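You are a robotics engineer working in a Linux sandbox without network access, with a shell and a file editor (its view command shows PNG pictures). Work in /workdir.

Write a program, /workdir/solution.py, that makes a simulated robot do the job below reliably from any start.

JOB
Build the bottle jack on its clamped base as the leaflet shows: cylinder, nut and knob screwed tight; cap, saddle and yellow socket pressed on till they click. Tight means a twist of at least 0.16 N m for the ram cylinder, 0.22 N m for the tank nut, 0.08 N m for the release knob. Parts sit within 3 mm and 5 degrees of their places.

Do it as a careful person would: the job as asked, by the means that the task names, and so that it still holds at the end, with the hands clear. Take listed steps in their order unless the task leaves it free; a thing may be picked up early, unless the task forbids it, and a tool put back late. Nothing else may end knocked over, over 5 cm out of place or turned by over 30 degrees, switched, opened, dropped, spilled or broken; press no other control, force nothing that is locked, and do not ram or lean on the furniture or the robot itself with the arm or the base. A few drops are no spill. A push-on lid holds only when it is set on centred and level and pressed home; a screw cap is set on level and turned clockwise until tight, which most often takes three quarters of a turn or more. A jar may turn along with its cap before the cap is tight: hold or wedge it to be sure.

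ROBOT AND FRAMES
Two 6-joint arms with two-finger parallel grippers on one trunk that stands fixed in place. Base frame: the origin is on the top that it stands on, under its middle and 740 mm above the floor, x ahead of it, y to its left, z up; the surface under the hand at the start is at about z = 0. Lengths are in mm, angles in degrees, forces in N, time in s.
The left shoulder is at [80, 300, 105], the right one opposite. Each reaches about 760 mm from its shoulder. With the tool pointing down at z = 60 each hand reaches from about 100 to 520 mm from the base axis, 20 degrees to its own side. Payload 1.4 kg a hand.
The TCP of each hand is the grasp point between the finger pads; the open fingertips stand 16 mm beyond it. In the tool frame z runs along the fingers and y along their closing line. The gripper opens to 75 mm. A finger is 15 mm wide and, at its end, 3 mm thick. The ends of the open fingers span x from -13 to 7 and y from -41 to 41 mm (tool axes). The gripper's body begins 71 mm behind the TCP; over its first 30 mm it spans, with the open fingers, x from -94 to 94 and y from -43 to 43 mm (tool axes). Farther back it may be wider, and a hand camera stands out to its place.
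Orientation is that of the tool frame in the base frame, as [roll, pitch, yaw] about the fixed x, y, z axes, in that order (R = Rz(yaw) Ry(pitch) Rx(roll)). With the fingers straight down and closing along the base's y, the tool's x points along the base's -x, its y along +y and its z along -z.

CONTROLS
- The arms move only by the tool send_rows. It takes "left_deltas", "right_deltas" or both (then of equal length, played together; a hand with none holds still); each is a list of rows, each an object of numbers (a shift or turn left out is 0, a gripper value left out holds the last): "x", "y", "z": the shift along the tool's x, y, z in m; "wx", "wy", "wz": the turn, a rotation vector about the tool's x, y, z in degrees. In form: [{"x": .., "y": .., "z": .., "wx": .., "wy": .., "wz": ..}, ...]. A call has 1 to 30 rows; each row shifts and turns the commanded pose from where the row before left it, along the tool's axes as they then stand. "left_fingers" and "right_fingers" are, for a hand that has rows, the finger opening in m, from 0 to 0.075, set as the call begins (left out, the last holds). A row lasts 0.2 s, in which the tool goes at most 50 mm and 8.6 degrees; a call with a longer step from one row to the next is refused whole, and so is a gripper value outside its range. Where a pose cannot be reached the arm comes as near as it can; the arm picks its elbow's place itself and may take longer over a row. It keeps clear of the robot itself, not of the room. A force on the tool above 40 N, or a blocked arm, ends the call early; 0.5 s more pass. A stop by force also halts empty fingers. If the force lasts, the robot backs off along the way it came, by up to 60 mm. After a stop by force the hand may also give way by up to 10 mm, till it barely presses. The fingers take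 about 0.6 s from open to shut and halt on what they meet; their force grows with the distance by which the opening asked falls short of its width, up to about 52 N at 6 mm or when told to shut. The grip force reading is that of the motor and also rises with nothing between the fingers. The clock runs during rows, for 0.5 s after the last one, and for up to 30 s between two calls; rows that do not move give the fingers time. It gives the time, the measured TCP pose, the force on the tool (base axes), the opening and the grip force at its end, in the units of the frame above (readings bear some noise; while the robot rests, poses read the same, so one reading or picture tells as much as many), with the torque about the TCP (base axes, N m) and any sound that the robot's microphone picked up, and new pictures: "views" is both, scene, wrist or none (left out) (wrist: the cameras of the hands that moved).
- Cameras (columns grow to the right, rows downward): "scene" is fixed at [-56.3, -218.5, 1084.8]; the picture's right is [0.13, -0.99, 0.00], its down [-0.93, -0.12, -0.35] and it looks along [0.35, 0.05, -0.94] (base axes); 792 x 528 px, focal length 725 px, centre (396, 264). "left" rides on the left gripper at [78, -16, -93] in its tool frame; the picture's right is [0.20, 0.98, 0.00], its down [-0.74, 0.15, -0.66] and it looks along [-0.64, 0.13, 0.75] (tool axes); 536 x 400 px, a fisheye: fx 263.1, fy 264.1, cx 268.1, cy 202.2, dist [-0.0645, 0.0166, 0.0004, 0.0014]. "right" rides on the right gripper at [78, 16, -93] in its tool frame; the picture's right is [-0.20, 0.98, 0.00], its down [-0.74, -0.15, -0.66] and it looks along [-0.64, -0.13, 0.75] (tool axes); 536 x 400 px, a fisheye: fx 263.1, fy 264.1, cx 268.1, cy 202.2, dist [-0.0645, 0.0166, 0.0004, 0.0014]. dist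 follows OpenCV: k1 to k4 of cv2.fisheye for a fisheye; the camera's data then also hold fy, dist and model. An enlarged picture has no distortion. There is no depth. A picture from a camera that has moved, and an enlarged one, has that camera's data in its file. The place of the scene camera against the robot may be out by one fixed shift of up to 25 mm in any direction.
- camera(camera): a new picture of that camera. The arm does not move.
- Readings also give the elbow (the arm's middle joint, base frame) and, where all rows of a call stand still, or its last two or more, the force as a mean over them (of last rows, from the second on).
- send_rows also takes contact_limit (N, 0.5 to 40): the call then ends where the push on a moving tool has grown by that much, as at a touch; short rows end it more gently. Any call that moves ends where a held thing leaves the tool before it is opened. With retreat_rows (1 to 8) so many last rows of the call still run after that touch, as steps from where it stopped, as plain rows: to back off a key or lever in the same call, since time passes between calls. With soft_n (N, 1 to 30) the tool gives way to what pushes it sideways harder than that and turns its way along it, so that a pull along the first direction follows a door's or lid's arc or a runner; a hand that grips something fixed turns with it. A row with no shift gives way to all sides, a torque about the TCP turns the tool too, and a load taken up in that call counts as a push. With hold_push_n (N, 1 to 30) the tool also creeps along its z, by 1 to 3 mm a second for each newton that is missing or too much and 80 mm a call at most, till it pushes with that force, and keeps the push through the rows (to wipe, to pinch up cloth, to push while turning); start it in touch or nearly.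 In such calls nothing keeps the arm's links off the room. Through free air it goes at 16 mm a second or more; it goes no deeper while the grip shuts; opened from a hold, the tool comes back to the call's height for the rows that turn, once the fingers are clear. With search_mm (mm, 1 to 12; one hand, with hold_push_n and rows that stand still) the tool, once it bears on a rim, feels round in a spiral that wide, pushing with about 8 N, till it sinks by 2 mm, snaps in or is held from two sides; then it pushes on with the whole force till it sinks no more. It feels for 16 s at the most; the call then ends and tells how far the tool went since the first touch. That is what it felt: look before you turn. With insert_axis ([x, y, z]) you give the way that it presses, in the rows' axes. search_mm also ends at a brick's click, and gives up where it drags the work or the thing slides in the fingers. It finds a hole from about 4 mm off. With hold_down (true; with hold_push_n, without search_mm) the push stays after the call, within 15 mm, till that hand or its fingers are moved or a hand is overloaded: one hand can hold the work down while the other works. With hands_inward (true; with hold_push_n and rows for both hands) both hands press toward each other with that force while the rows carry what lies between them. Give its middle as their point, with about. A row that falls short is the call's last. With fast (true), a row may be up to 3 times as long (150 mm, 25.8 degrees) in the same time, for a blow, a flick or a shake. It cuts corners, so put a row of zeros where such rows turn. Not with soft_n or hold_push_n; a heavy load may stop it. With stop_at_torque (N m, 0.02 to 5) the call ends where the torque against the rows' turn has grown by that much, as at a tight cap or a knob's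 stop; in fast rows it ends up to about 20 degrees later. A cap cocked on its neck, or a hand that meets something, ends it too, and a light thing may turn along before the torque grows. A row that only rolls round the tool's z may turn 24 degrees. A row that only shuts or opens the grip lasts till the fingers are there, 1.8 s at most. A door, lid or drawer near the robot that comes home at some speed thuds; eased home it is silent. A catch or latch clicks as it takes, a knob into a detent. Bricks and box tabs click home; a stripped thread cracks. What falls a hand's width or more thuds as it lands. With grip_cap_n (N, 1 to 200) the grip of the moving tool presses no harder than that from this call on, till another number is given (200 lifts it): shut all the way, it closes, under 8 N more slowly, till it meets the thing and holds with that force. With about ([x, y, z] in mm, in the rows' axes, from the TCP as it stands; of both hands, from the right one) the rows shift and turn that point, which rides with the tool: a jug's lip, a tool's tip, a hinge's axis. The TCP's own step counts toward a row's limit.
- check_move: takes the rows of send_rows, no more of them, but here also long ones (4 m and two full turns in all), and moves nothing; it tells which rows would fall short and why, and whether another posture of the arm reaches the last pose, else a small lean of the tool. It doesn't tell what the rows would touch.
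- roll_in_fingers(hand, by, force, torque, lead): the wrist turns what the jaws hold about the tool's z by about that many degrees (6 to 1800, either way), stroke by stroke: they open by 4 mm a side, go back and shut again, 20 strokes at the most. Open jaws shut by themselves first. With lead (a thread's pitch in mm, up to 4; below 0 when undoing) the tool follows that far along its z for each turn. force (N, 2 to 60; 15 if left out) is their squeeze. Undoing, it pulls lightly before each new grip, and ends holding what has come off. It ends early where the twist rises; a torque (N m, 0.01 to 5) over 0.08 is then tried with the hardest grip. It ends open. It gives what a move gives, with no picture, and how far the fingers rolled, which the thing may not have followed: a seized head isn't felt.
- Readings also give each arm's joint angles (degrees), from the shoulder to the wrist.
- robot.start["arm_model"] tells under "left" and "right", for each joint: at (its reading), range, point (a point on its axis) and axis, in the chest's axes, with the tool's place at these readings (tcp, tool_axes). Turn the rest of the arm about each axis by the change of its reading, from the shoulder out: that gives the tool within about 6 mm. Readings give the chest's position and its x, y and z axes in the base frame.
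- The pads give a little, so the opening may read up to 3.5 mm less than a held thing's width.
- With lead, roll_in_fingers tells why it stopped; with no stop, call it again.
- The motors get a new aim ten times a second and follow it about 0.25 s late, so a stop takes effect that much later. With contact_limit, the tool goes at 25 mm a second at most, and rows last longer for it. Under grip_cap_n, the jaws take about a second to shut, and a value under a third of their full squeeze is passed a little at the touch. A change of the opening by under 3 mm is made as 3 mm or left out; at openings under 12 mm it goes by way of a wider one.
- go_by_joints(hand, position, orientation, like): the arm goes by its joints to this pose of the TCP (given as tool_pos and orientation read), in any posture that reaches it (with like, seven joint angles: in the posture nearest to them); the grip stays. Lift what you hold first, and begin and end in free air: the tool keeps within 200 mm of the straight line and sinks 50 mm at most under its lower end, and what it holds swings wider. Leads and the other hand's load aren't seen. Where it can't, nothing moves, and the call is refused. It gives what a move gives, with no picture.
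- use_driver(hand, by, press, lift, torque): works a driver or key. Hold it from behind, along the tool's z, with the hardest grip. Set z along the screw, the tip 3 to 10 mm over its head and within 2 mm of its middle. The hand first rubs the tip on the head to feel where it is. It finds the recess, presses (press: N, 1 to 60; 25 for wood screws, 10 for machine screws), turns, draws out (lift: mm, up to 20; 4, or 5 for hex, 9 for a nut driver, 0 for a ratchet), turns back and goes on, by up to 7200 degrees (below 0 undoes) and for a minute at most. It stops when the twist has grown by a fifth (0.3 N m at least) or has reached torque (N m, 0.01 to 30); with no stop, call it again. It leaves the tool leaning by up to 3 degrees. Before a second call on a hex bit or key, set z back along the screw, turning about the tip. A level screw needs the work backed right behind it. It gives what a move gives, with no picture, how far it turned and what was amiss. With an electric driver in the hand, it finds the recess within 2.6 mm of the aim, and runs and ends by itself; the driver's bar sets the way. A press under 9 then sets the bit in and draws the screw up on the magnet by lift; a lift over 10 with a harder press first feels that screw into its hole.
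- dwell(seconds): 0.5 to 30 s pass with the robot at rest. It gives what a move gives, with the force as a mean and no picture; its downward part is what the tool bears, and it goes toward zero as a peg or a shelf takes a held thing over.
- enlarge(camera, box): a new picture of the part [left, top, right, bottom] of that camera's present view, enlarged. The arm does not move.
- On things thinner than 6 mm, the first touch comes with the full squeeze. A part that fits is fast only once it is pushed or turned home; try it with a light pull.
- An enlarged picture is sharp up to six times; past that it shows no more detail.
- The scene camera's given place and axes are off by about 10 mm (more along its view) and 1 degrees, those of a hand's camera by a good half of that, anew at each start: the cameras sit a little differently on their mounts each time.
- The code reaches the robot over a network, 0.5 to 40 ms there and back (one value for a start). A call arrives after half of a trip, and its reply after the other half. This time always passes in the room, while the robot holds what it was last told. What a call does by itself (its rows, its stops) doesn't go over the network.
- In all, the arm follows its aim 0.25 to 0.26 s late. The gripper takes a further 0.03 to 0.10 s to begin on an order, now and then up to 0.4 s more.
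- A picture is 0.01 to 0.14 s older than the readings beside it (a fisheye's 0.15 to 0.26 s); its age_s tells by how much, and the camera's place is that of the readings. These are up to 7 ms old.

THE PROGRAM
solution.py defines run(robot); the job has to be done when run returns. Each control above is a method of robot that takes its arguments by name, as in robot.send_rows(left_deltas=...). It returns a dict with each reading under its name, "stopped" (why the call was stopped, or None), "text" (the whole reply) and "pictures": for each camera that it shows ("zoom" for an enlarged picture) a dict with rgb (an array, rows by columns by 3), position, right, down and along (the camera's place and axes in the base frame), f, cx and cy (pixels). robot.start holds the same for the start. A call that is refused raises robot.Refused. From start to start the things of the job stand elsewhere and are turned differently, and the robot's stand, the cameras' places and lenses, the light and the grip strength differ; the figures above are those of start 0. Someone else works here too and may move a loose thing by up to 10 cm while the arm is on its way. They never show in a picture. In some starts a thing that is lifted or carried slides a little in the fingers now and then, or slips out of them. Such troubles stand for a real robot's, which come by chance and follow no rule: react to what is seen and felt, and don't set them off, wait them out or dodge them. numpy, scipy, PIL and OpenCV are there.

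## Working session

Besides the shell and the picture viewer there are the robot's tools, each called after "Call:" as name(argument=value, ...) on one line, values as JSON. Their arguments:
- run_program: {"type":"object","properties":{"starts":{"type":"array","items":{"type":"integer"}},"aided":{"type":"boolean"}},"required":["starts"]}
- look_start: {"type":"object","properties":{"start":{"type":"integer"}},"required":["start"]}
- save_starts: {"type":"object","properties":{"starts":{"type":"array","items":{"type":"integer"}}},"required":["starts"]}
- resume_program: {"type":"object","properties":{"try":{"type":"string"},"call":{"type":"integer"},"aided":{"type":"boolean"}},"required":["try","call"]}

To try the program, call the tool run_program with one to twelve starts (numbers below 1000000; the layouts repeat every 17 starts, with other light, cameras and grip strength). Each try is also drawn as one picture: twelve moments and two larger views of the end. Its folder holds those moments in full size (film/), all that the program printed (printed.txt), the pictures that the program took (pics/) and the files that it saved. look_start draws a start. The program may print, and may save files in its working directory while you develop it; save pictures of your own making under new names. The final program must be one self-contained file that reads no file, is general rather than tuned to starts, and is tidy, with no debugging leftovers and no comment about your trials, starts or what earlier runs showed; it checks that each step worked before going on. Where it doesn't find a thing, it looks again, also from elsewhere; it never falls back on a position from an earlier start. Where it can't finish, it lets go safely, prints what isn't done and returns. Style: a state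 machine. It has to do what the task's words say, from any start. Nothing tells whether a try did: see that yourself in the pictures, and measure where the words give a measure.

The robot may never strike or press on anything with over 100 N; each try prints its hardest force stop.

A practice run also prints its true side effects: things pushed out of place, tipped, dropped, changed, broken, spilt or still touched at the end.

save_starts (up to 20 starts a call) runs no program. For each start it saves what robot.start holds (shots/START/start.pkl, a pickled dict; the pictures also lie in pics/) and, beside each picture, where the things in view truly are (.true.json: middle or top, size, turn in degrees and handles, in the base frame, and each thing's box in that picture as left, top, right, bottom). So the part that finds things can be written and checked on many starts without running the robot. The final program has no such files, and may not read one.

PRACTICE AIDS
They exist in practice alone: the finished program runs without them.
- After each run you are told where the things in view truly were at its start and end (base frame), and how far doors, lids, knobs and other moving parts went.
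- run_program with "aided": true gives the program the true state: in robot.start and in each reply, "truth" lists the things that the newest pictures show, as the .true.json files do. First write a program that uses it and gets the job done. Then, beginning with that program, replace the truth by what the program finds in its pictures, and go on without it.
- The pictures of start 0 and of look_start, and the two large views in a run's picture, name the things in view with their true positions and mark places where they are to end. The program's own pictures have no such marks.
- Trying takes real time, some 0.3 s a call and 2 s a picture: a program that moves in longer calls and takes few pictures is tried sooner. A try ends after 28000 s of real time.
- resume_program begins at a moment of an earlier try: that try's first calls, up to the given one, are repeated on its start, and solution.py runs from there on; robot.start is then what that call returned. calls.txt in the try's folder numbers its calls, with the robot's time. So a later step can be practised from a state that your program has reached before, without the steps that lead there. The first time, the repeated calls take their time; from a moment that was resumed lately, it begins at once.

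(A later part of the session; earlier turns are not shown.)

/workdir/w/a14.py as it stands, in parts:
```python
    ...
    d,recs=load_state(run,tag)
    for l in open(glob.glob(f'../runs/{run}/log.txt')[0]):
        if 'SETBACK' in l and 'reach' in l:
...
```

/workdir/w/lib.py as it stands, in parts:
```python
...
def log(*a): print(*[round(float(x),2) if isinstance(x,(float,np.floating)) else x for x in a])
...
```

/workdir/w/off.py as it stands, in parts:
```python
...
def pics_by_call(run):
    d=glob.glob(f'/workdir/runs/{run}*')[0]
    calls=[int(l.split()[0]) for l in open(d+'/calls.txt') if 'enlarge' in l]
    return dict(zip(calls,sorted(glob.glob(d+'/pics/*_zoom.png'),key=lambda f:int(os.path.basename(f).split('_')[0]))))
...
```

```bash
cd /workdir/w && grep -H "SETBACK" ../runs/02[4-9]*/log.txt | grep -v "no hand can\|out of reach" | sed 's/..\/runs\///; s/\/log.txt//' | cut -c1-170 | awk '{k=$1; sub(/:.*/,"",k); m=$3$4$5$6$7; if(c[k m]++<2) print}'
```

```text
024_start101:[82|136|25] SETBACK take the knob is not where it was
024_start101:[839|1292|107] SETBACK take no clear way for the arm
025_start102:[628|1161|61] SETBACK fasten stopped in row 22 (left hand): the held thing left the tool; the commanded pose is now the measured one
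025_start102:[670|1247|70] SETBACK seek the nut is not to be seen
025_start102:[702|1299|76] SETBACK seek the nut is not to be seen
025_start103:[575|1076|88] SETBACK carry the ram does not go onto its seat
025_start103:[577|1080|88] SETBACK carry no clear way for the arm
025_start103:[579|1082|89] SETBACK put_aside no clear way for the arm
025_start103:[581|1085|89] SETBACK carry no clear way for the arm
025_start103:[583|1089|89] SETBACK put_aside no clear way for the arm
025_start104:[635|1129|67] SETBACK fasten stopped in row 22 (right hand): the held thing left the tool; the commanded pose is now the measured one
025_start104:[677|1197|74] SETBACK seek the nut is not to be seen
025_start104:[711|1257|80] SETBACK seek the nut is not to be seen
025_start105:[494|872|50] SETBACK carry no clear way for the arm
025_start105:[496|875|50] SETBACK carry no clear way for the arm
025_start105:[498|877|50] SETBACK put_aside no clear way for the arm
025_start105:[548|956|55] SETBACK take the nut is not where it was
025_start105:[682|1209|59] SETBACK fasten stopped in row 3 (left hand): the held thing left the tool; the commanded pose is now the measured one
025_start106:[236|485|39] SETBACK take the cap is not where it was
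025_start106:[661|1217|72] SETBACK fasten stopped in row 22 (left hand): the held thing left the tool; the commanded pose is now the measured one
025_start106:[703|1286|79] SETBACK seek the nut is not to be seen
025_start106:[739|1360|85] SETBACK seek the nut is not to be seen
025_start107:[641|1110|62] SETBACK fasten stopped in row 4 (left hand): the held thing left the tool; the commanded pose is now the measured one
025_start107:[688|1196|70] SETBACK seek the nut is not to be seen
025_start107:[726|1274|77] SETBACK seek the nut is not to be seen
026_start108:[284|560|55] SETBACK take the cap is not where it was
026_start108:[293|585|62] SETBACK take the cap is not where it was
026_start108:[570|1008|118] SETBACK take stopped in row 4 (left hand): the held thing left the tool; the commanded pose is now the measured one
026_start108:[891|1492|143] SETBACK take no clear way for the arm
026_start108:[898|1509|151] SETBACK take no clear way for the arm
026_start111:[729|1255|72] SETBACK take the saddle is not where it was
026_start113:[360|638|43] SETBACK carry the seal does not go onto its seat
026_start113:[659|1024|62] SETBACK carry the tank does not go onto its seat
026_start113:[731|1133|64] SETBACK carry the tank does not go onto its seat
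026_start114:[728|1237|63] SETBACK fasten stopped in row 2 (left hand): the held thing left the tool; the commanded pose is now the measured one
026_start114:[853|1438|78] SETBACK take stopped in row 4 (right hand): the held thing left the tool; the commanded pose is now the measured one
026_start114:[883|1486|86] SETBACK take stopped in row 4 (right hand): the held thing left the tool; the commanded pose is now the measured one
026_start116:[255|460|29] SETBACK take the fingers did not close on the cap
026_start116:[277|488|34] SETBACK take the fingers did not close on the cap
026_start120:[620|974|62] SETBACK carry no clear way for the arm
026_start120:[621|986|69] SETBACK carry no clear way for the arm
026_start120:[622|998|77] SETBACK put_aside no clear way for the arm
026_start120:[624|1024|90] SETBACK put_aside no clear way for the arm
029_start121:[772|1272|70] SETBACK carry stopped in row 5 (right hand): the held thing left the tool; the commanded pose is now the measured one
029_start127:[781|1278|62] SETBACK carry stopped in row 6 (left hand): the held thing left the tool; the commanded pose is now the measured one
029_start127:[874|1451|84] SETBACK fasten stopped in row 6 (left hand): the arm was blocked; the commanded pose is now the measured one
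029_start133:[938|1534|100] SETBACK carry the plunger does not go onto its seat
029_start137:[535|896|48] SETBACK carry the ram does not go onto its seat
029_start137:[602|992|50] SETBACK carry the ram does not go onto its seat
```

```bash
cd /workdir/w && ./lg 029_start127 778 800 | cut -c1-200; echo; ./lg 029_start127 868 880 | cut -c1-200
```

```text
778 > l 3 1270.6 [75.1 -158.7 0.9] tilt [-0.6 -0.2] F [0. 1. -0.8] L [0.8 -1.5 1.7] Tz -0.03 w 29.0 53.8
779 > l 6 1272.4 [73.8 -159.4 18.] tilt [-0.5 -0.2] F [0.7 -0.3 -2.5] L [1.9 -2.5 5.6] Tz -0.05 w 29.0 52.7
780 held saddle 0.7 0.67 0.71 [0.99 -0.68 -0.66 -0.48 -0.25 0.01]
780 STATE carry saddle
781 > l 16 1274.8 [59.9 -51.7 145.1] tilt [-6.4 -4.4] F [0.4 -1.2 -0.4] L [50.7 58.1 30.3] Tz 0.05 w 0.0 40.4 stopped in row 6 (left hand): the held thing left the tool; the commanded pose is now the 
781 SETBACK carry stopped in row 6 (left hand): the held thing left the tool; the commanded pose is now the measured one
781 STATE recover saddle
782 > r 0 seconds=1 1276.3 [510.6 -154.2 329.1] tilt [32.9 21.7] F [0.1 -0. -0.3] L [0.8 -1.4 0.2] Tz 0.01 w 68.0 0.0
782 STATE locate saddle
783 STATE seek saddle
784 wide scene
785 examine scene saddle [236.49 -34.83 13.74] [(0.7, 0.68, 1.0, 90), (0.67, 0.72, 1.0, 90), (0.31, 0.63, 1.0, 90), (0.24, 0.54, 1.0, 0), (0.23, 0.55, 1.0, 90)]
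785 found saddle [236.24 -35.09 14.96] 32.65
785 STATE locate saddle
787 > l 8 1280.0 [73.2 -98.9 106.2] tilt [-1.4 16.5] F [-0.9 4.4 -1.4] L [-2. -1.4 -3.] Tz 0.0 w 0.0 40.2
788 examine left saddle [236.3 -36.13 14.62] [(0.68, 0.58, 1.0, 90), (0.59, 0.58, 1.0, 90), (0.31, 0.58, 1.0, 0), (0.27, 0.59, 1.0, 180), (0.25, 0.6, 1.0, 90)]
788 locate saddle left [(0.99, [236.0, -36.0, 15.0], 90), (0.91, [250.0, -29.0, 15.0], 90), (0.66, [249.0, -31.0, 0.0], 0), (0.56, [249.0, -31.0, 15.0], 180)]
789 > l 28 1287.6 [-433.3 -146.1 326.5] tilt [-30.9 24.3] F [0.6 -1.4 -2.8] L [-0.1 1.8 1.5] Tz 0.03 w 0.0 40.3
790 > r 30 1294.4 [200. -27.6 101.6] tilt [-41. -18.6] F [4.1 -0.3 0.3] L [-8.1 9.4 -13.9] Tz 0.02 w 68.0 0.0
791 > r 6 1296.1 [189.2 -38.6 88.1] tilt [-44.4 -21.4] F [-1.1 0.2 1.1] L [1.5 -1.2 -0.8] Tz 0.0 w 68.0 0.0
792 examine right saddle [246.17 -27.62 16.12] [(0.71, 0.74, 1.0, 89), (0.7, 0.74, 1.0, 90), (0.67, 0.74, 1.0, 90), (0.25, 0.63, 1.0, 90), (0.23, 0.64, 1.0, 90)]
792 locate saddle right [(1.01, [233.0, -33.0, 15.0], 90), (1.01, [246.0, -26.0, 15.0], 90), (0.57, [249.0, -31.0, 0.0], 0), (0.55, [238.0, -24.0, 15.0], 90)]
793 > r 14 1302.4 [111.5 -114.2 90.2] tilt [-26.3 23.9] F [1.9 0.9 1.4] L [-0.5 -1.6 0.4] Tz 0.02 w 68.0 0.1
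794 examine right saddle [250.65 -26.62 16.13] [(0.75, 0.75, 1.0, 90), (0.66, 0.75, 1.0, 90), (0.65, 0.76, 1.0, 90), (0.53, 0.75, 1.0, 90), (0.39, 0.64, 1.0, 90)]
794 locate saddle right [(1.04, [252.0, -26.0, 15.0], 90), (1.02, [239.0, -33.0, 15.0], 90), (0.57, [249.0, -31.0, 0.0], 0), (0.56, [239.0, -35.0, 16.0], 90)]
795 > r 18 1309.3 [510.4 -154.3 327.3] tilt [33.1 21.7] F [1. 0.1 -1.4] L [0.9 -1.9 2.4] Tz -0.04 w 68.0 0.2
796 > l 21 1314.0 [-98.3 -13.1 142.9] tilt [48.4 -16.1] F [0.8 0.7 0.3] L [1.4 -0.3 -2.4] Tz -0.03 w 0.0 40.9
797 examine left saddle [233.9 -35.86 14.73] [(0.76, 0.65, 1.0, 90), (0.61, 0.66, 1.0, 90), (0.33, 0.64, 1.0, 90), (0.28, 0.64, 1.0, 90), (0.3, 0.58, 1.0, 90)]
797 locate saddle left [(1.03, [234.0, -35.0, 15.0], 90), (1.02, [248.0, -28.0, 15.0], 90), (0.6, [249.0, -31.0, 0.0], 0), (0.58, [241.0, -24.0, 15.0], 90)]
797 STATE plan saddle
797 PLAN saddle -1000.0 []
797 PLAN saddle -11.15 [('right', 110, np.float64(4.0), [173.0, 202.0, 15.0], 0), ('left', 70, np.float64(9.0), [325.0, 35.0, 152.0], 0)]
797 STATE take saddle
798 > l 21 1324.1 [-434.1 -147.2 327.6] tilt [-30.6 24.4] F [1. -0.8 -1.2] L [0.9 1.1 0.5] Tz 0.06 w 0.0 40.1
799 > r 3 cap=200 fingers=0.046 1325.5 [510. -154.7 328.4] tilt [33.1 21.8] F [0. 0. -0.7] L [0.9 -1.7 0.6] Tz 0.05 w 45.9 0.0
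800 > r 30 1332.4 [62.1 -91.9 104.6] tilt [-13.1 18.3] F [-3. -3.9 -0.6] L [-5.7 -11.6 -46.8] Tz 0.02 w 45.9 0.1

868 > l 3 1424.0 [1.2 1.3 153.4] tilt [-0.6 -0.7] F [-1.3 0.6 2.4] L [0.2 -1.8 0.8] Tz 0.0 w 29.0 53.3
869 > l 3 1425.1 [1.2 1.3 153.2] tilt [-0.7 -0.8] F [-3. 2.2 4.] L [0.5 -1.7 -1.] Tz 0.03 w 29.0 53.2
870 held saddle 0.48 0.41 0.52 [-0.14 0.15 0.3 0.64 0.56 0.01]
870 stalled [0.71 0.85 1.27] -0.0
870 STATE fasten saddle
871 > l 11 1427.9 [0. -0.6 151.9] tilt [0.1 0.2] F [0.2 -0.9 4.2] L [-14.2 14.5 -42.3] Tz 0.0 w 29.0 53.1
872 > l 6 1429.6 [0.6 -0.5 151.3] tilt [-0.1 0.] F [-0.4 1.2 7.6] L [-21. 21.9 -58.7] Tz -0.06 w 29.0 52.6
873 > l 6 1431.4 [-0.2 -0.4 150.1] tilt [0.1 0.1] F [-0.9 -0.6 8.8] L [-28.5 28.3 -72.9] Tz 0.04 w 29.0 52.4
874 > l 6 1433.6 [1.4 0.7 153.8] tilt [-1.1 -0.5] F [-0.1 -0.2 10.9] L [-37.6 37.5 -91.7] Tz -0.01 w 29.0 52.3 stops so far: 1 stopped in row 6 (left hand): the arm was blocked; the commanded pose is 
874 SETBACK fasten stopped in row 6 (left hand): the arm was blocked; the commanded pose is now the measured one
874 STATE recover saddle
875 > r 0 seconds=1 1435.1 [513.2 -152.7 327.5] tilt [33. 21.9] F [-0.7 -0.6 -0.1] L [-1.5 -0.1 1.6] Tz 0.01 w 39.9 0.1 stops so far: 1
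876 > l 4 1436.4 [1.3 0.8 153.9] tilt [-1.1 -0.5] F [-1.5 1.2 -0.6] L [1.5 -1.6 5.8] Tz 0.02 w 29.0 53.1 stops so far: 1
877 > l 6 1438.1 [-0.3 -0.8 161.4] tilt [0.3 0.9] F [0.5 -0.5 -2.7] L [2.8 -2.7 16.4] Tz -0.01 w 29.0 52.8 stops so far: 1
878 > l 4 1439.4 [0.7 1. 172.2] tilt [-1. -0.6] F [0. 0.2 -2.5] L [3. -2.7 16.3] Tz 0.04 w 29.0 53.2 stops so far: 1
879 held saddle 0.5 0.58 0.82 [-0.12 0.02 -0.42 -0.48 -0.82 0.01]
879 STATE put_aside saddle
880 > l 30 1446.2 [-53.5 -141.2 32.9] tilt [30.3 -48.6] F [0.6 1.1 -0.7] L [3.5 -3.4 3.6] Tz 0.02 w 29.0 52.3 stops so far: 1
```

```bash
cd /workdir/w && cat ov.py && python3 - <<'E'
from off import *
P=pics_by_call('029_start127');ims=[]
for k in (788,792,794,797):
    im=cv2.imread(P[k]);h=im.shape[0];im=im[h//5:-h//5,h//5:-h//5];ims.append(cv2.resize((255*(im/255.)**(1/2.0)).astype(np.uint8),(400,400)))
cv2.imwrite('t.png',np.hstack(ims))
E
sed -n 1,277p ../src/c_pic.py
```

```text
from lib import *
run=glob.glob(f'/workdir/runs/{sys.argv[1]}*')[0]
fs=sorted(glob.glob(run+'/ov/*.jpg'));sel=[]
for a in sys.argv[2:]:
    lo,_,hi=a.partition('-');sel+=[f for f in fs if int(lo)<=int(os.path.basename(f)[:4])<=int(hi or lo)]
n=len(sel);cols=min(n,3 if n<=6 else 4 if n<=12 else 6);s=min(450,1300//cols)
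grid([cv2.imread(f) for f in sel],cols,(s,s))
# ---------------------------------------------------------------------------
# Pictures, and fitting a shape's edges to them
# ---------------------------------------------------------------------------

CELLS = 12      # silhouette cells to a shape's radius
FAR = 4000.0
UNSEEN = np.float32(0.4)


def ramp(x, low, high):
    return np.clip((x - low) / (high - low), 0, 1)


class Picture:
    """An undistorted picture; points are given in its camera's frame."""

    def __init__(self, data, sharpest=math.inf):
        scale = max(0.5, min(1.0, math.ceil(8 * min(sharpest / data["f"], 1)) / 8))
        self.rgb = cv2.resize(np.ascontiguousarray(data["rgb"]), None, fx=scale, fy=scale, interpolation=cv2.INTER_AREA)
        self.f, self.centre = scale * data["f"], scale * np.array([data["cx"], data["cy"]]) - 0.5
        self.size = np.array(self.rgb.shape[1::-1])
        self.told = camera_pose(data)
        self.tone = cv2.GaussianBlur(np.sqrt(self.rgb.astype(np.float32) + 12) * 20, (0, 0), 0.8)
        self.maps = {}
        self.grain = max(0.25, float(np.median(np.linalg.norm(np.diff(self.tone[::4], axis=1), axis=2))))

    def project(self, X):
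        return self.centre + self.f * X[..., :2] / np.maximum(X[..., 2:], 1.0)

    def ray(self, uv):
        xy = (np.asarray(uv, float) - self.centre) / self.f
        return unit(np.concatenate([xy, np.ones_like(xy[..., :1])], -1))

    def contains(self, uv, border=3):
        return ((uv >= border) & (uv <= self.size - 1 - border)).all(-1)

    def colours(self):
        """How far each pixel shows each colour, from 0 to 1. Green is the table."""
        smooth = cv2.GaussianBlur(self.rgb.astype(np.float32), (0, 0), 0.8)
        (r, g, b), light = np.log(smooth + 6).transpose(2, 0, 1), smooth.mean(2)
        green = ramp(2 * g - r - b, 0.07, 0.15) * ramp(g - r, -0.02, 0.04) * ramp(light, 25, 45)
        table = green > 0.8
        if table.mean() > 0.1:
            light, r, b = light / np.median(light[table]), r + np.median((g - r)[table]) - 0.15, b + np.median((g - b)[table]) - 0.12
        else:
            light /= 110
        red, plain = ramp(r - g, 0.5, 0.75), ramp(r - b, 0.6, 0.4)
        tan = ramp(r - g, 0.03, 0.1) * ramp(r - b, 0.2, 0.32) * ramp(g - b, 1.3, 1.0) * (1 - red)
        return {"green": green, "any": 1 - green, "red": red, "yellow": ramp(g - b, 0.65, 0.95) * (1 - red), "tan": tan,
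                "pale": np.maximum(tan, plain * (1 - green) * ramp(light, 0.9, 1.2)),
                "black": plain * np.maximum((1 - green) * ramp(light, 1.4, 1.15), ramp(light, 0.5, 0.35)),
                "steel": plain * np.maximum(1 - green, ramp(light, 0.8, 0.6)),
                "white": ramp(r - b, 0.36, 0.22) * ramp(light, 1.2, 1.45)}

    def edge_normals(self, X, T):
        along = unit(self.project(X + 0.1 * T) - self.project(X))
        return along[..., ::-1] * (-1, 1)

    def edge_profiles(self, uv, normals, reach):
        """How clearly an edge runs across each normal, from -reach to reach pixels (0 to 1), and its slope."""
        steps = np.arange(-reach - 1, reach + 2)
        along = np.c_[normals[:, 1], -normals[:, 0]]
        lines = []
        for side in (-2.0, 0.0, 2.0):
            at = (uv[:, None] + steps[:, None] * normals[:, None] + side * along[:, None]).astype(np.float32)
            lines.append(cv2.remap(self.tone, at, None, cv2.INTER_LINEAR, borderMode=cv2.BORDER_REPLICATE))
        mean = sum(lines) / 3
        across = np.linalg.norm(mean[:, 2:] - mean[:, :-2], axis=2) / 2
        lengthwise = np.linalg.norm(lines[2] - lines[0], axis=2)[:, 1:-1] / 4
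        return across ** 2 / (across ** 2 + 6 * lengthwise ** 2 + (1.6 * self.grain) ** 2), across

    def nearest_edges(self, uv, normals, spread):
        """Offset along each normal to the likeliest edge, and how clear that edge is."""
        reach = int(2.5 * spread + 2)
        clear, slope = self.edge_profiles(uv, normals, reach)
        steps = np.arange(-reach + 1, reach)
        before, here, after = slope[:, :-2], slope[:, 1:-1], slope[:, 2:]
        worth = clear[:, 1:-1] * here ** 0.5 * np.exp(-0.5 * (steps / (spread + 0.7)) ** 2)
        worth *= (here >= before) & (here > after)
        i, k = np.arange(len(uv)), worth.argmax(1)
        bend = np.minimum(before[i, k] - 2 * here[i, k] + after[i, k], -1e-6)
        offset = steps[k] + np.clip(0.5 * (before[i, k] - after[i, k]) / bend, -0.5, 0.5)
        return offset, np.where(worth[i, k] > 0, clear[i, k + 1], 0.0)

    def direction_maps(self, shrink):
        """For each of twelve directions, a small map of how clearly an edge faces that way."""
        if shrink not in self.maps:
            w, h = self.size // shrink
            small = cv2.resize(self.tone[:h * shrink, :w * shrink], (w, h), interpolation=cv2.INTER_AREA)
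            gx, gy = (cv2.Sobel(small, -1, *d, scale=0.125) for d in ((1, 0), (0, 1)))
            xx, xy, yy = (gx * gx).sum(2), (gx * gy).sum(2), (gy * gy).sum(2)
            energy = xx + yy + 2.5 ** 2 + self.grain ** 2
            maps = []
            for a in np.arange(12) * math.pi / 6:
                facing = np.maximum((xx - yy) * math.cos(a) + 2 * xy * math.sin(a), 0) / energy
                m = (facing * facing / np.maximum((xx + yy) / energy, 1e-3)).astype(np.float32)
                maps.append(cv2.GaussianBlur(m, (0, 0), 0.7))
            busy = cv2.GaussianBlur(sum(maps) / 12, (0, 0), 2.5)
            self.maps[shrink] = np.array(maps) - 0.7 * busy
        return self.maps[shrink]

    @staticmethod
    def map_cells(uv, normals, shrink):
        """Direction, row and column of these samples in the direction maps."""
        cells = np.round((uv + 0.5) / shrink - 0.5).astype(int)
        facing = np.round(np.arctan2(normals[..., 1], normals[..., 0]) * 12 / math.pi).astype(int) % 12
        return facing, cells[..., 1], cells[..., 0]

    def shift_scores(self, uv, normals, shrink, reach):
        """Mean edge support of these samples for every shift within reach (in shrunk pixels)."""
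        n = 2 * reach + 1
        maps, total = np.pad(self.direction_maps(shrink), ((0, 0), (n, n), (n, n))), np.zeros((n, n), np.float32)
        for k, v, u in zip(*self.map_cells(uv + shrink * (reach + 1), normals, shrink)):
            if 0 <= u <= maps.shape[2] - n and 0 <= v <= maps.shape[1] - n:
                total += maps[k, v:v + n, u:u + n]
        return total / max(len(uv), 1)


def camera_pose(data):
    U, _, V = np.linalg.svd(np.column_stack([data["right"], data["down"], data["along"]]))
    return pose(data["position"], U @ V)


class Fit:
    """A shape's pose in a picture's camera frame, refined on the picture's edges.

    `guess` and `cov` are the prior. `hidden(X)` tells which points other things cover, and
    `alike(X)` which of them things of the same colour cover. `score` tells how well the edges
    agree, `fill` how well the colour fills the outline, and `share` how much is in view.
    """

    def __init__(self, picture, shape, guess, cov, hidden=None, colour=None, alike=None):
        self.picture, self.shape, self.guess = picture, shape, guess
        self.hidden, self.colour, self.alike = hidden, colour, alike
        self.prior = np.linalg.inv(cov)
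        self.T, self.info, self.pull = guess, np.zeros((6, 6)), np.zeros(6)
        self.score, self.fill, self.share = 0.0, 0.0, 0.0
        self.middle = apply(guess, shape.middle)
        self.extent = picture.f * shape.radius / max(self.middle[2], 30)
        self.shrink = int(np.clip(self.extent / 35, 1, 5))
        J = self.jacobian(np.array([self.middle] * 2), np.eye(2), guess)
        self.scatter = J @ cov @ J.T + 0.01 * np.eye(2)
        self.gain = cov @ J.T @ np.linalg.inv(self.scatter)

    def samples(self, T, covered=True):
        X, tangents = self.shape.visible_edges(inv(T)[:3, 3])
        X, tangents = apply(T, X), tangents @ T[:3, :3].T
        keep = (X[:, 2] > 15) & (np.abs((unit(X) * tangents).sum(1)) < 0.985)
        if covered:
            keep &= self.picture.contains(self.picture.project(X))
            if self.hidden and keep.any():
                keep[keep] = ~self.hidden(X[keep])
            self.share = float(keep.mean()) if len(keep) else 0.0
        return X[keep], self.picture.edge_normals(X[keep], tangents[keep])

    def jacobian(self, X, normals, T):
        if self.shape.glossy:
            X = apply(T, apply(inv(T), X) * EZ)
        g = np.c_[normals, -(normals * X[:, :2]).sum(1) / X[:, 2]] * (self.picture.f / X[:, 2:])
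        return np.c_[g, np.radians(np.cross(X - T[:3, 3], g))]

    def solve(self, J, offsets, weights, T):
        info = (J.T * weights) @ J
        pull = (J.T * weights) @ offsets
        return np.linalg.solve(info + self.prior, pull - self.prior @ twist_between(self.guess, T)), info, pull

    def refine(self, spreads=(4, 2.5, 1.5, 1, 0.8)):
        for spread in spreads:
            X, normals = self.samples(self.T)
            if len(X) < 12:
                self.score = 0.0
                return self
            offsets, clear = self.picture.nearest_edges(self.picture.project(X), normals, spread)
            J, left = self.jacobian(X, normals, self.T), offsets
            trust = 1 / (0.6 ** 2 + 0.07 ** 2 * len(X))
            for width in (1.5, 0.9, 0.6, 0.45):
                agree = clear / (1 + (left / (width * spread + 0.5)) ** 2) ** 2
                step, self.info, pull = self.solve(J, offsets, agree * trust, self.T)
                left = offsets - J @ step
            self.T, self.pull = twisted(self.T, step), pull - self.info @ step
            self.score = float(np.mean(clear * np.exp(-0.5 * (left / 1.3) ** 2)))
        return self

    def shifts(self, step, limit):
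        """The grid of pixel shifts that the prior allows, and how unlikely each is."""
        cov = self.scatter + step ** 2 * np.eye(2)
        reach = int(min(3.2 * math.sqrt(cov.diagonal().max()) / step, limit))
        shifts = step * np.stack(np.meshgrid(*[np.arange(-reach, reach + 1)] * 2), -1)
        return shifts, 0.008 * ((shifts @ np.linalg.inv(cov)) * shifts).sum(-1)

    def edge_starts(self, variants, count):
        """The likeliest poses, each with its score, found by sliding the edges of each variant over the picture."""
        (shifts, unlikely), found = self.shifts(self.shrink, 260 / self.shrink), []
        for T in variants:
            X, normals = self.samples(T, covered=len(shifts) < 30)
            if len(X) < 12:
                continue
            X, normals = X[::len(X) // 250 + 1], normals[::len(X) // 250 + 1]
            scores = self.picture.shift_scores(self.picture.project(X), normals, self.shrink, len(shifts) // 2) - unlikely
            peaks = np.argwhere(scores >= cv2.dilate(scores, np.ones((5, 5))))
            for v, u in peaks[np.argsort(-scores[tuple(peaks.T)])[:count]]:
                found.append((scores[v, u], twisted(T, self.gain @ shifts[v, u])))
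        found.sort(key=lambda f: -f[0])
        return [(score, T) for score, T in found[:count] if score > 0.75 * found[0][0]]

    def window(self):
        """A coarse grid of sight lines around the guess, and how far each shows the thing's colour."""
        picture, step = self.picture, self.extent / CELLS
        half = len(self.shifts(step, 3 * CELLS)[0]) // 2 + 18
        uv = picture.project(self.middle) + step * np.stack(np.meshgrid(*[np.arange(-half, half + 1)] * 2), -1)
        colour = cv2.blur(picture.colours[self.colour], (int(step / 2) | 1,) * 2)
        colour, rays = cv2.remap(colour, uv.astype(np.float32), None, cv2.INTER_LINEAR), picture.ray(uv)
        flat = rays.reshape(-1, 3)
        unseen = (self.hidden(flat * norm(self.middle)) | self.alike(flat * FAR)).reshape(colour.shape)
        return rays, np.where(unseen | ~picture.contains(uv, 0), UNSEEN, colour)

    def in_sight(self):
        """The share of the silhouette and its fringe whose colour can be judged."""
        return float((np.abs(self.stencil(self.T, self.window[0])) * (self.window[1] != UNSEEN)).sum() / 2)

    def stencil(self, T, rays):
        """Weights that average over the shape's silhouette, less the average over its fringe."""
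        X, eye = apply(inv(T), FAR * rays.reshape(-1, 3)), inv(T)[:3, 3]
        inside = self.shape.hides(X, eye, 0, self.shape.plain).reshape(rays.shape[:2]).astype(np.float32)
        whole = self.shape.hides(X, eye, 0).reshape(inside.shape) if self.shape.plain else inside > 0
        fringe = cv2.dilate(inside, cv2.getStructuringElement(cv2.MORPH_ELLIPSE, (5, 5))) * ~whole
        return inside / max(inside.sum(), 1) - fringe / max(fringe.sum(), 1)

    def table_within(self):
        """The share of the whole silhouette in which the bare table shows."""
        rays = self.window[0].reshape(-1, 3)
        uv = self.picture.project(rays[self.shape.hides(apply(inv(self.T), FAR * rays), inv(self.T)[:3, 3], 0)])
        u, v = np.round(uv[self.picture.contains(uv)]).astype(int).T
        return float(self.picture.colours["green"][v, u].sum() / max(len(uv), 1))

    def colour_starts(self, variants):
        """For each variant, how well and where its silhouette fits the colour best; the best first."""
        (rays, colour), found = self.window, []
        shifts, unlikely = self.shifts(self.extent / CELLS, 3 * CELLS)
        reach = len(shifts) // 2
        for T in variants:
            scores = cv2.matchTemplate(colour, self.stencil(T, rays[reach:-reach, reach:-reach]), cv2.TM_CCORR) - unlikely
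            found.append((float(scores.max()), twisted(T, self.gain @ shifts.reshape(-1, 2)[scores.argmax()])))
        return sorted(found, key=lambda f: -f[0])

    def merit(self):
        if self.colour:
            self.fill = float((self.stencil(self.T, self.window[0]) * self.window[1]).sum())
        if self.shape.plain:
            self.fill -= 2 * max(self.table_within() - 0.08, 0)
        off = twist_between(self.guess, self.T)
        return self.score * min(1.0, 0.6 + self.share) + 0.6 * self.fill - 0.003 * off @ self.prior @ off

    def search(self, variants=None, count=3):
        """The best of the fits from several starts."""
        variants, shrink, fits = variants or [self.guess], self.shrink, []
        starts = [T for _, T in self.edge_starts(variants, count)]
        if self.colour:
            starts += [T for score, T in self.colour_starts(variants)[:1] if score > 0.4]
        for self.T in starts:
            self.refine([2.0 * shrink, 1.3 * shrink, 0.8 * shrink + 0.5, 0.4 * shrink + 0.6])
            fits.append((self.merit(), self.T))
        if fits:
            self.T = max(fits, key=lambda fit: fit[0])[1]
            self.refine((1.5, 1, 0.8)).merit()
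        return self

    def good(self):
        return self.share > 0.15 and self.score > (0.3 if self.fill > 0.7 else 0.42)


def spreads(*sigmas):
    return np.diag(np.square(np.array(sigmas, float)))
```

View /workdir/w/t.png

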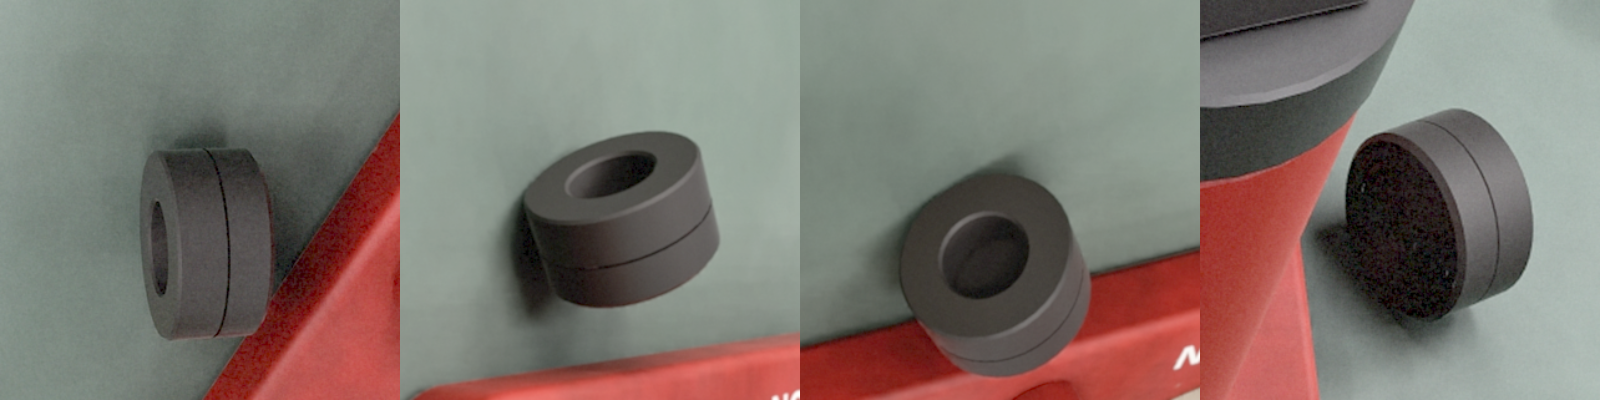

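```bash
cd /workdir/w && python3 - <<'E'
from off import *
run='029_start127';P=pics_by_call(run);ims=[]
L=open(f'../runs/{run}/log.txt').read().split('\n')
for n in ('cylinder','tank','saddle','cap'):
    ks=[int(l[1:].split('|')[0]) for l in L if f'] locate {n}' in l][:2]
    for k in ks:
        im=cv2.imread(P[k]);h=im.shape[0];m=h//7;im=im[m:-m,m:-m];ims.append(cv2.resize((255*(im/255.)**(1/1.5)).astype(np.uint8),(380,380)))
cv2.imwrite('t.png',np.vstack([np.hstack(ims[:4]),np.hstack(ims[4:])]))
E
```

```text
(no output)
```

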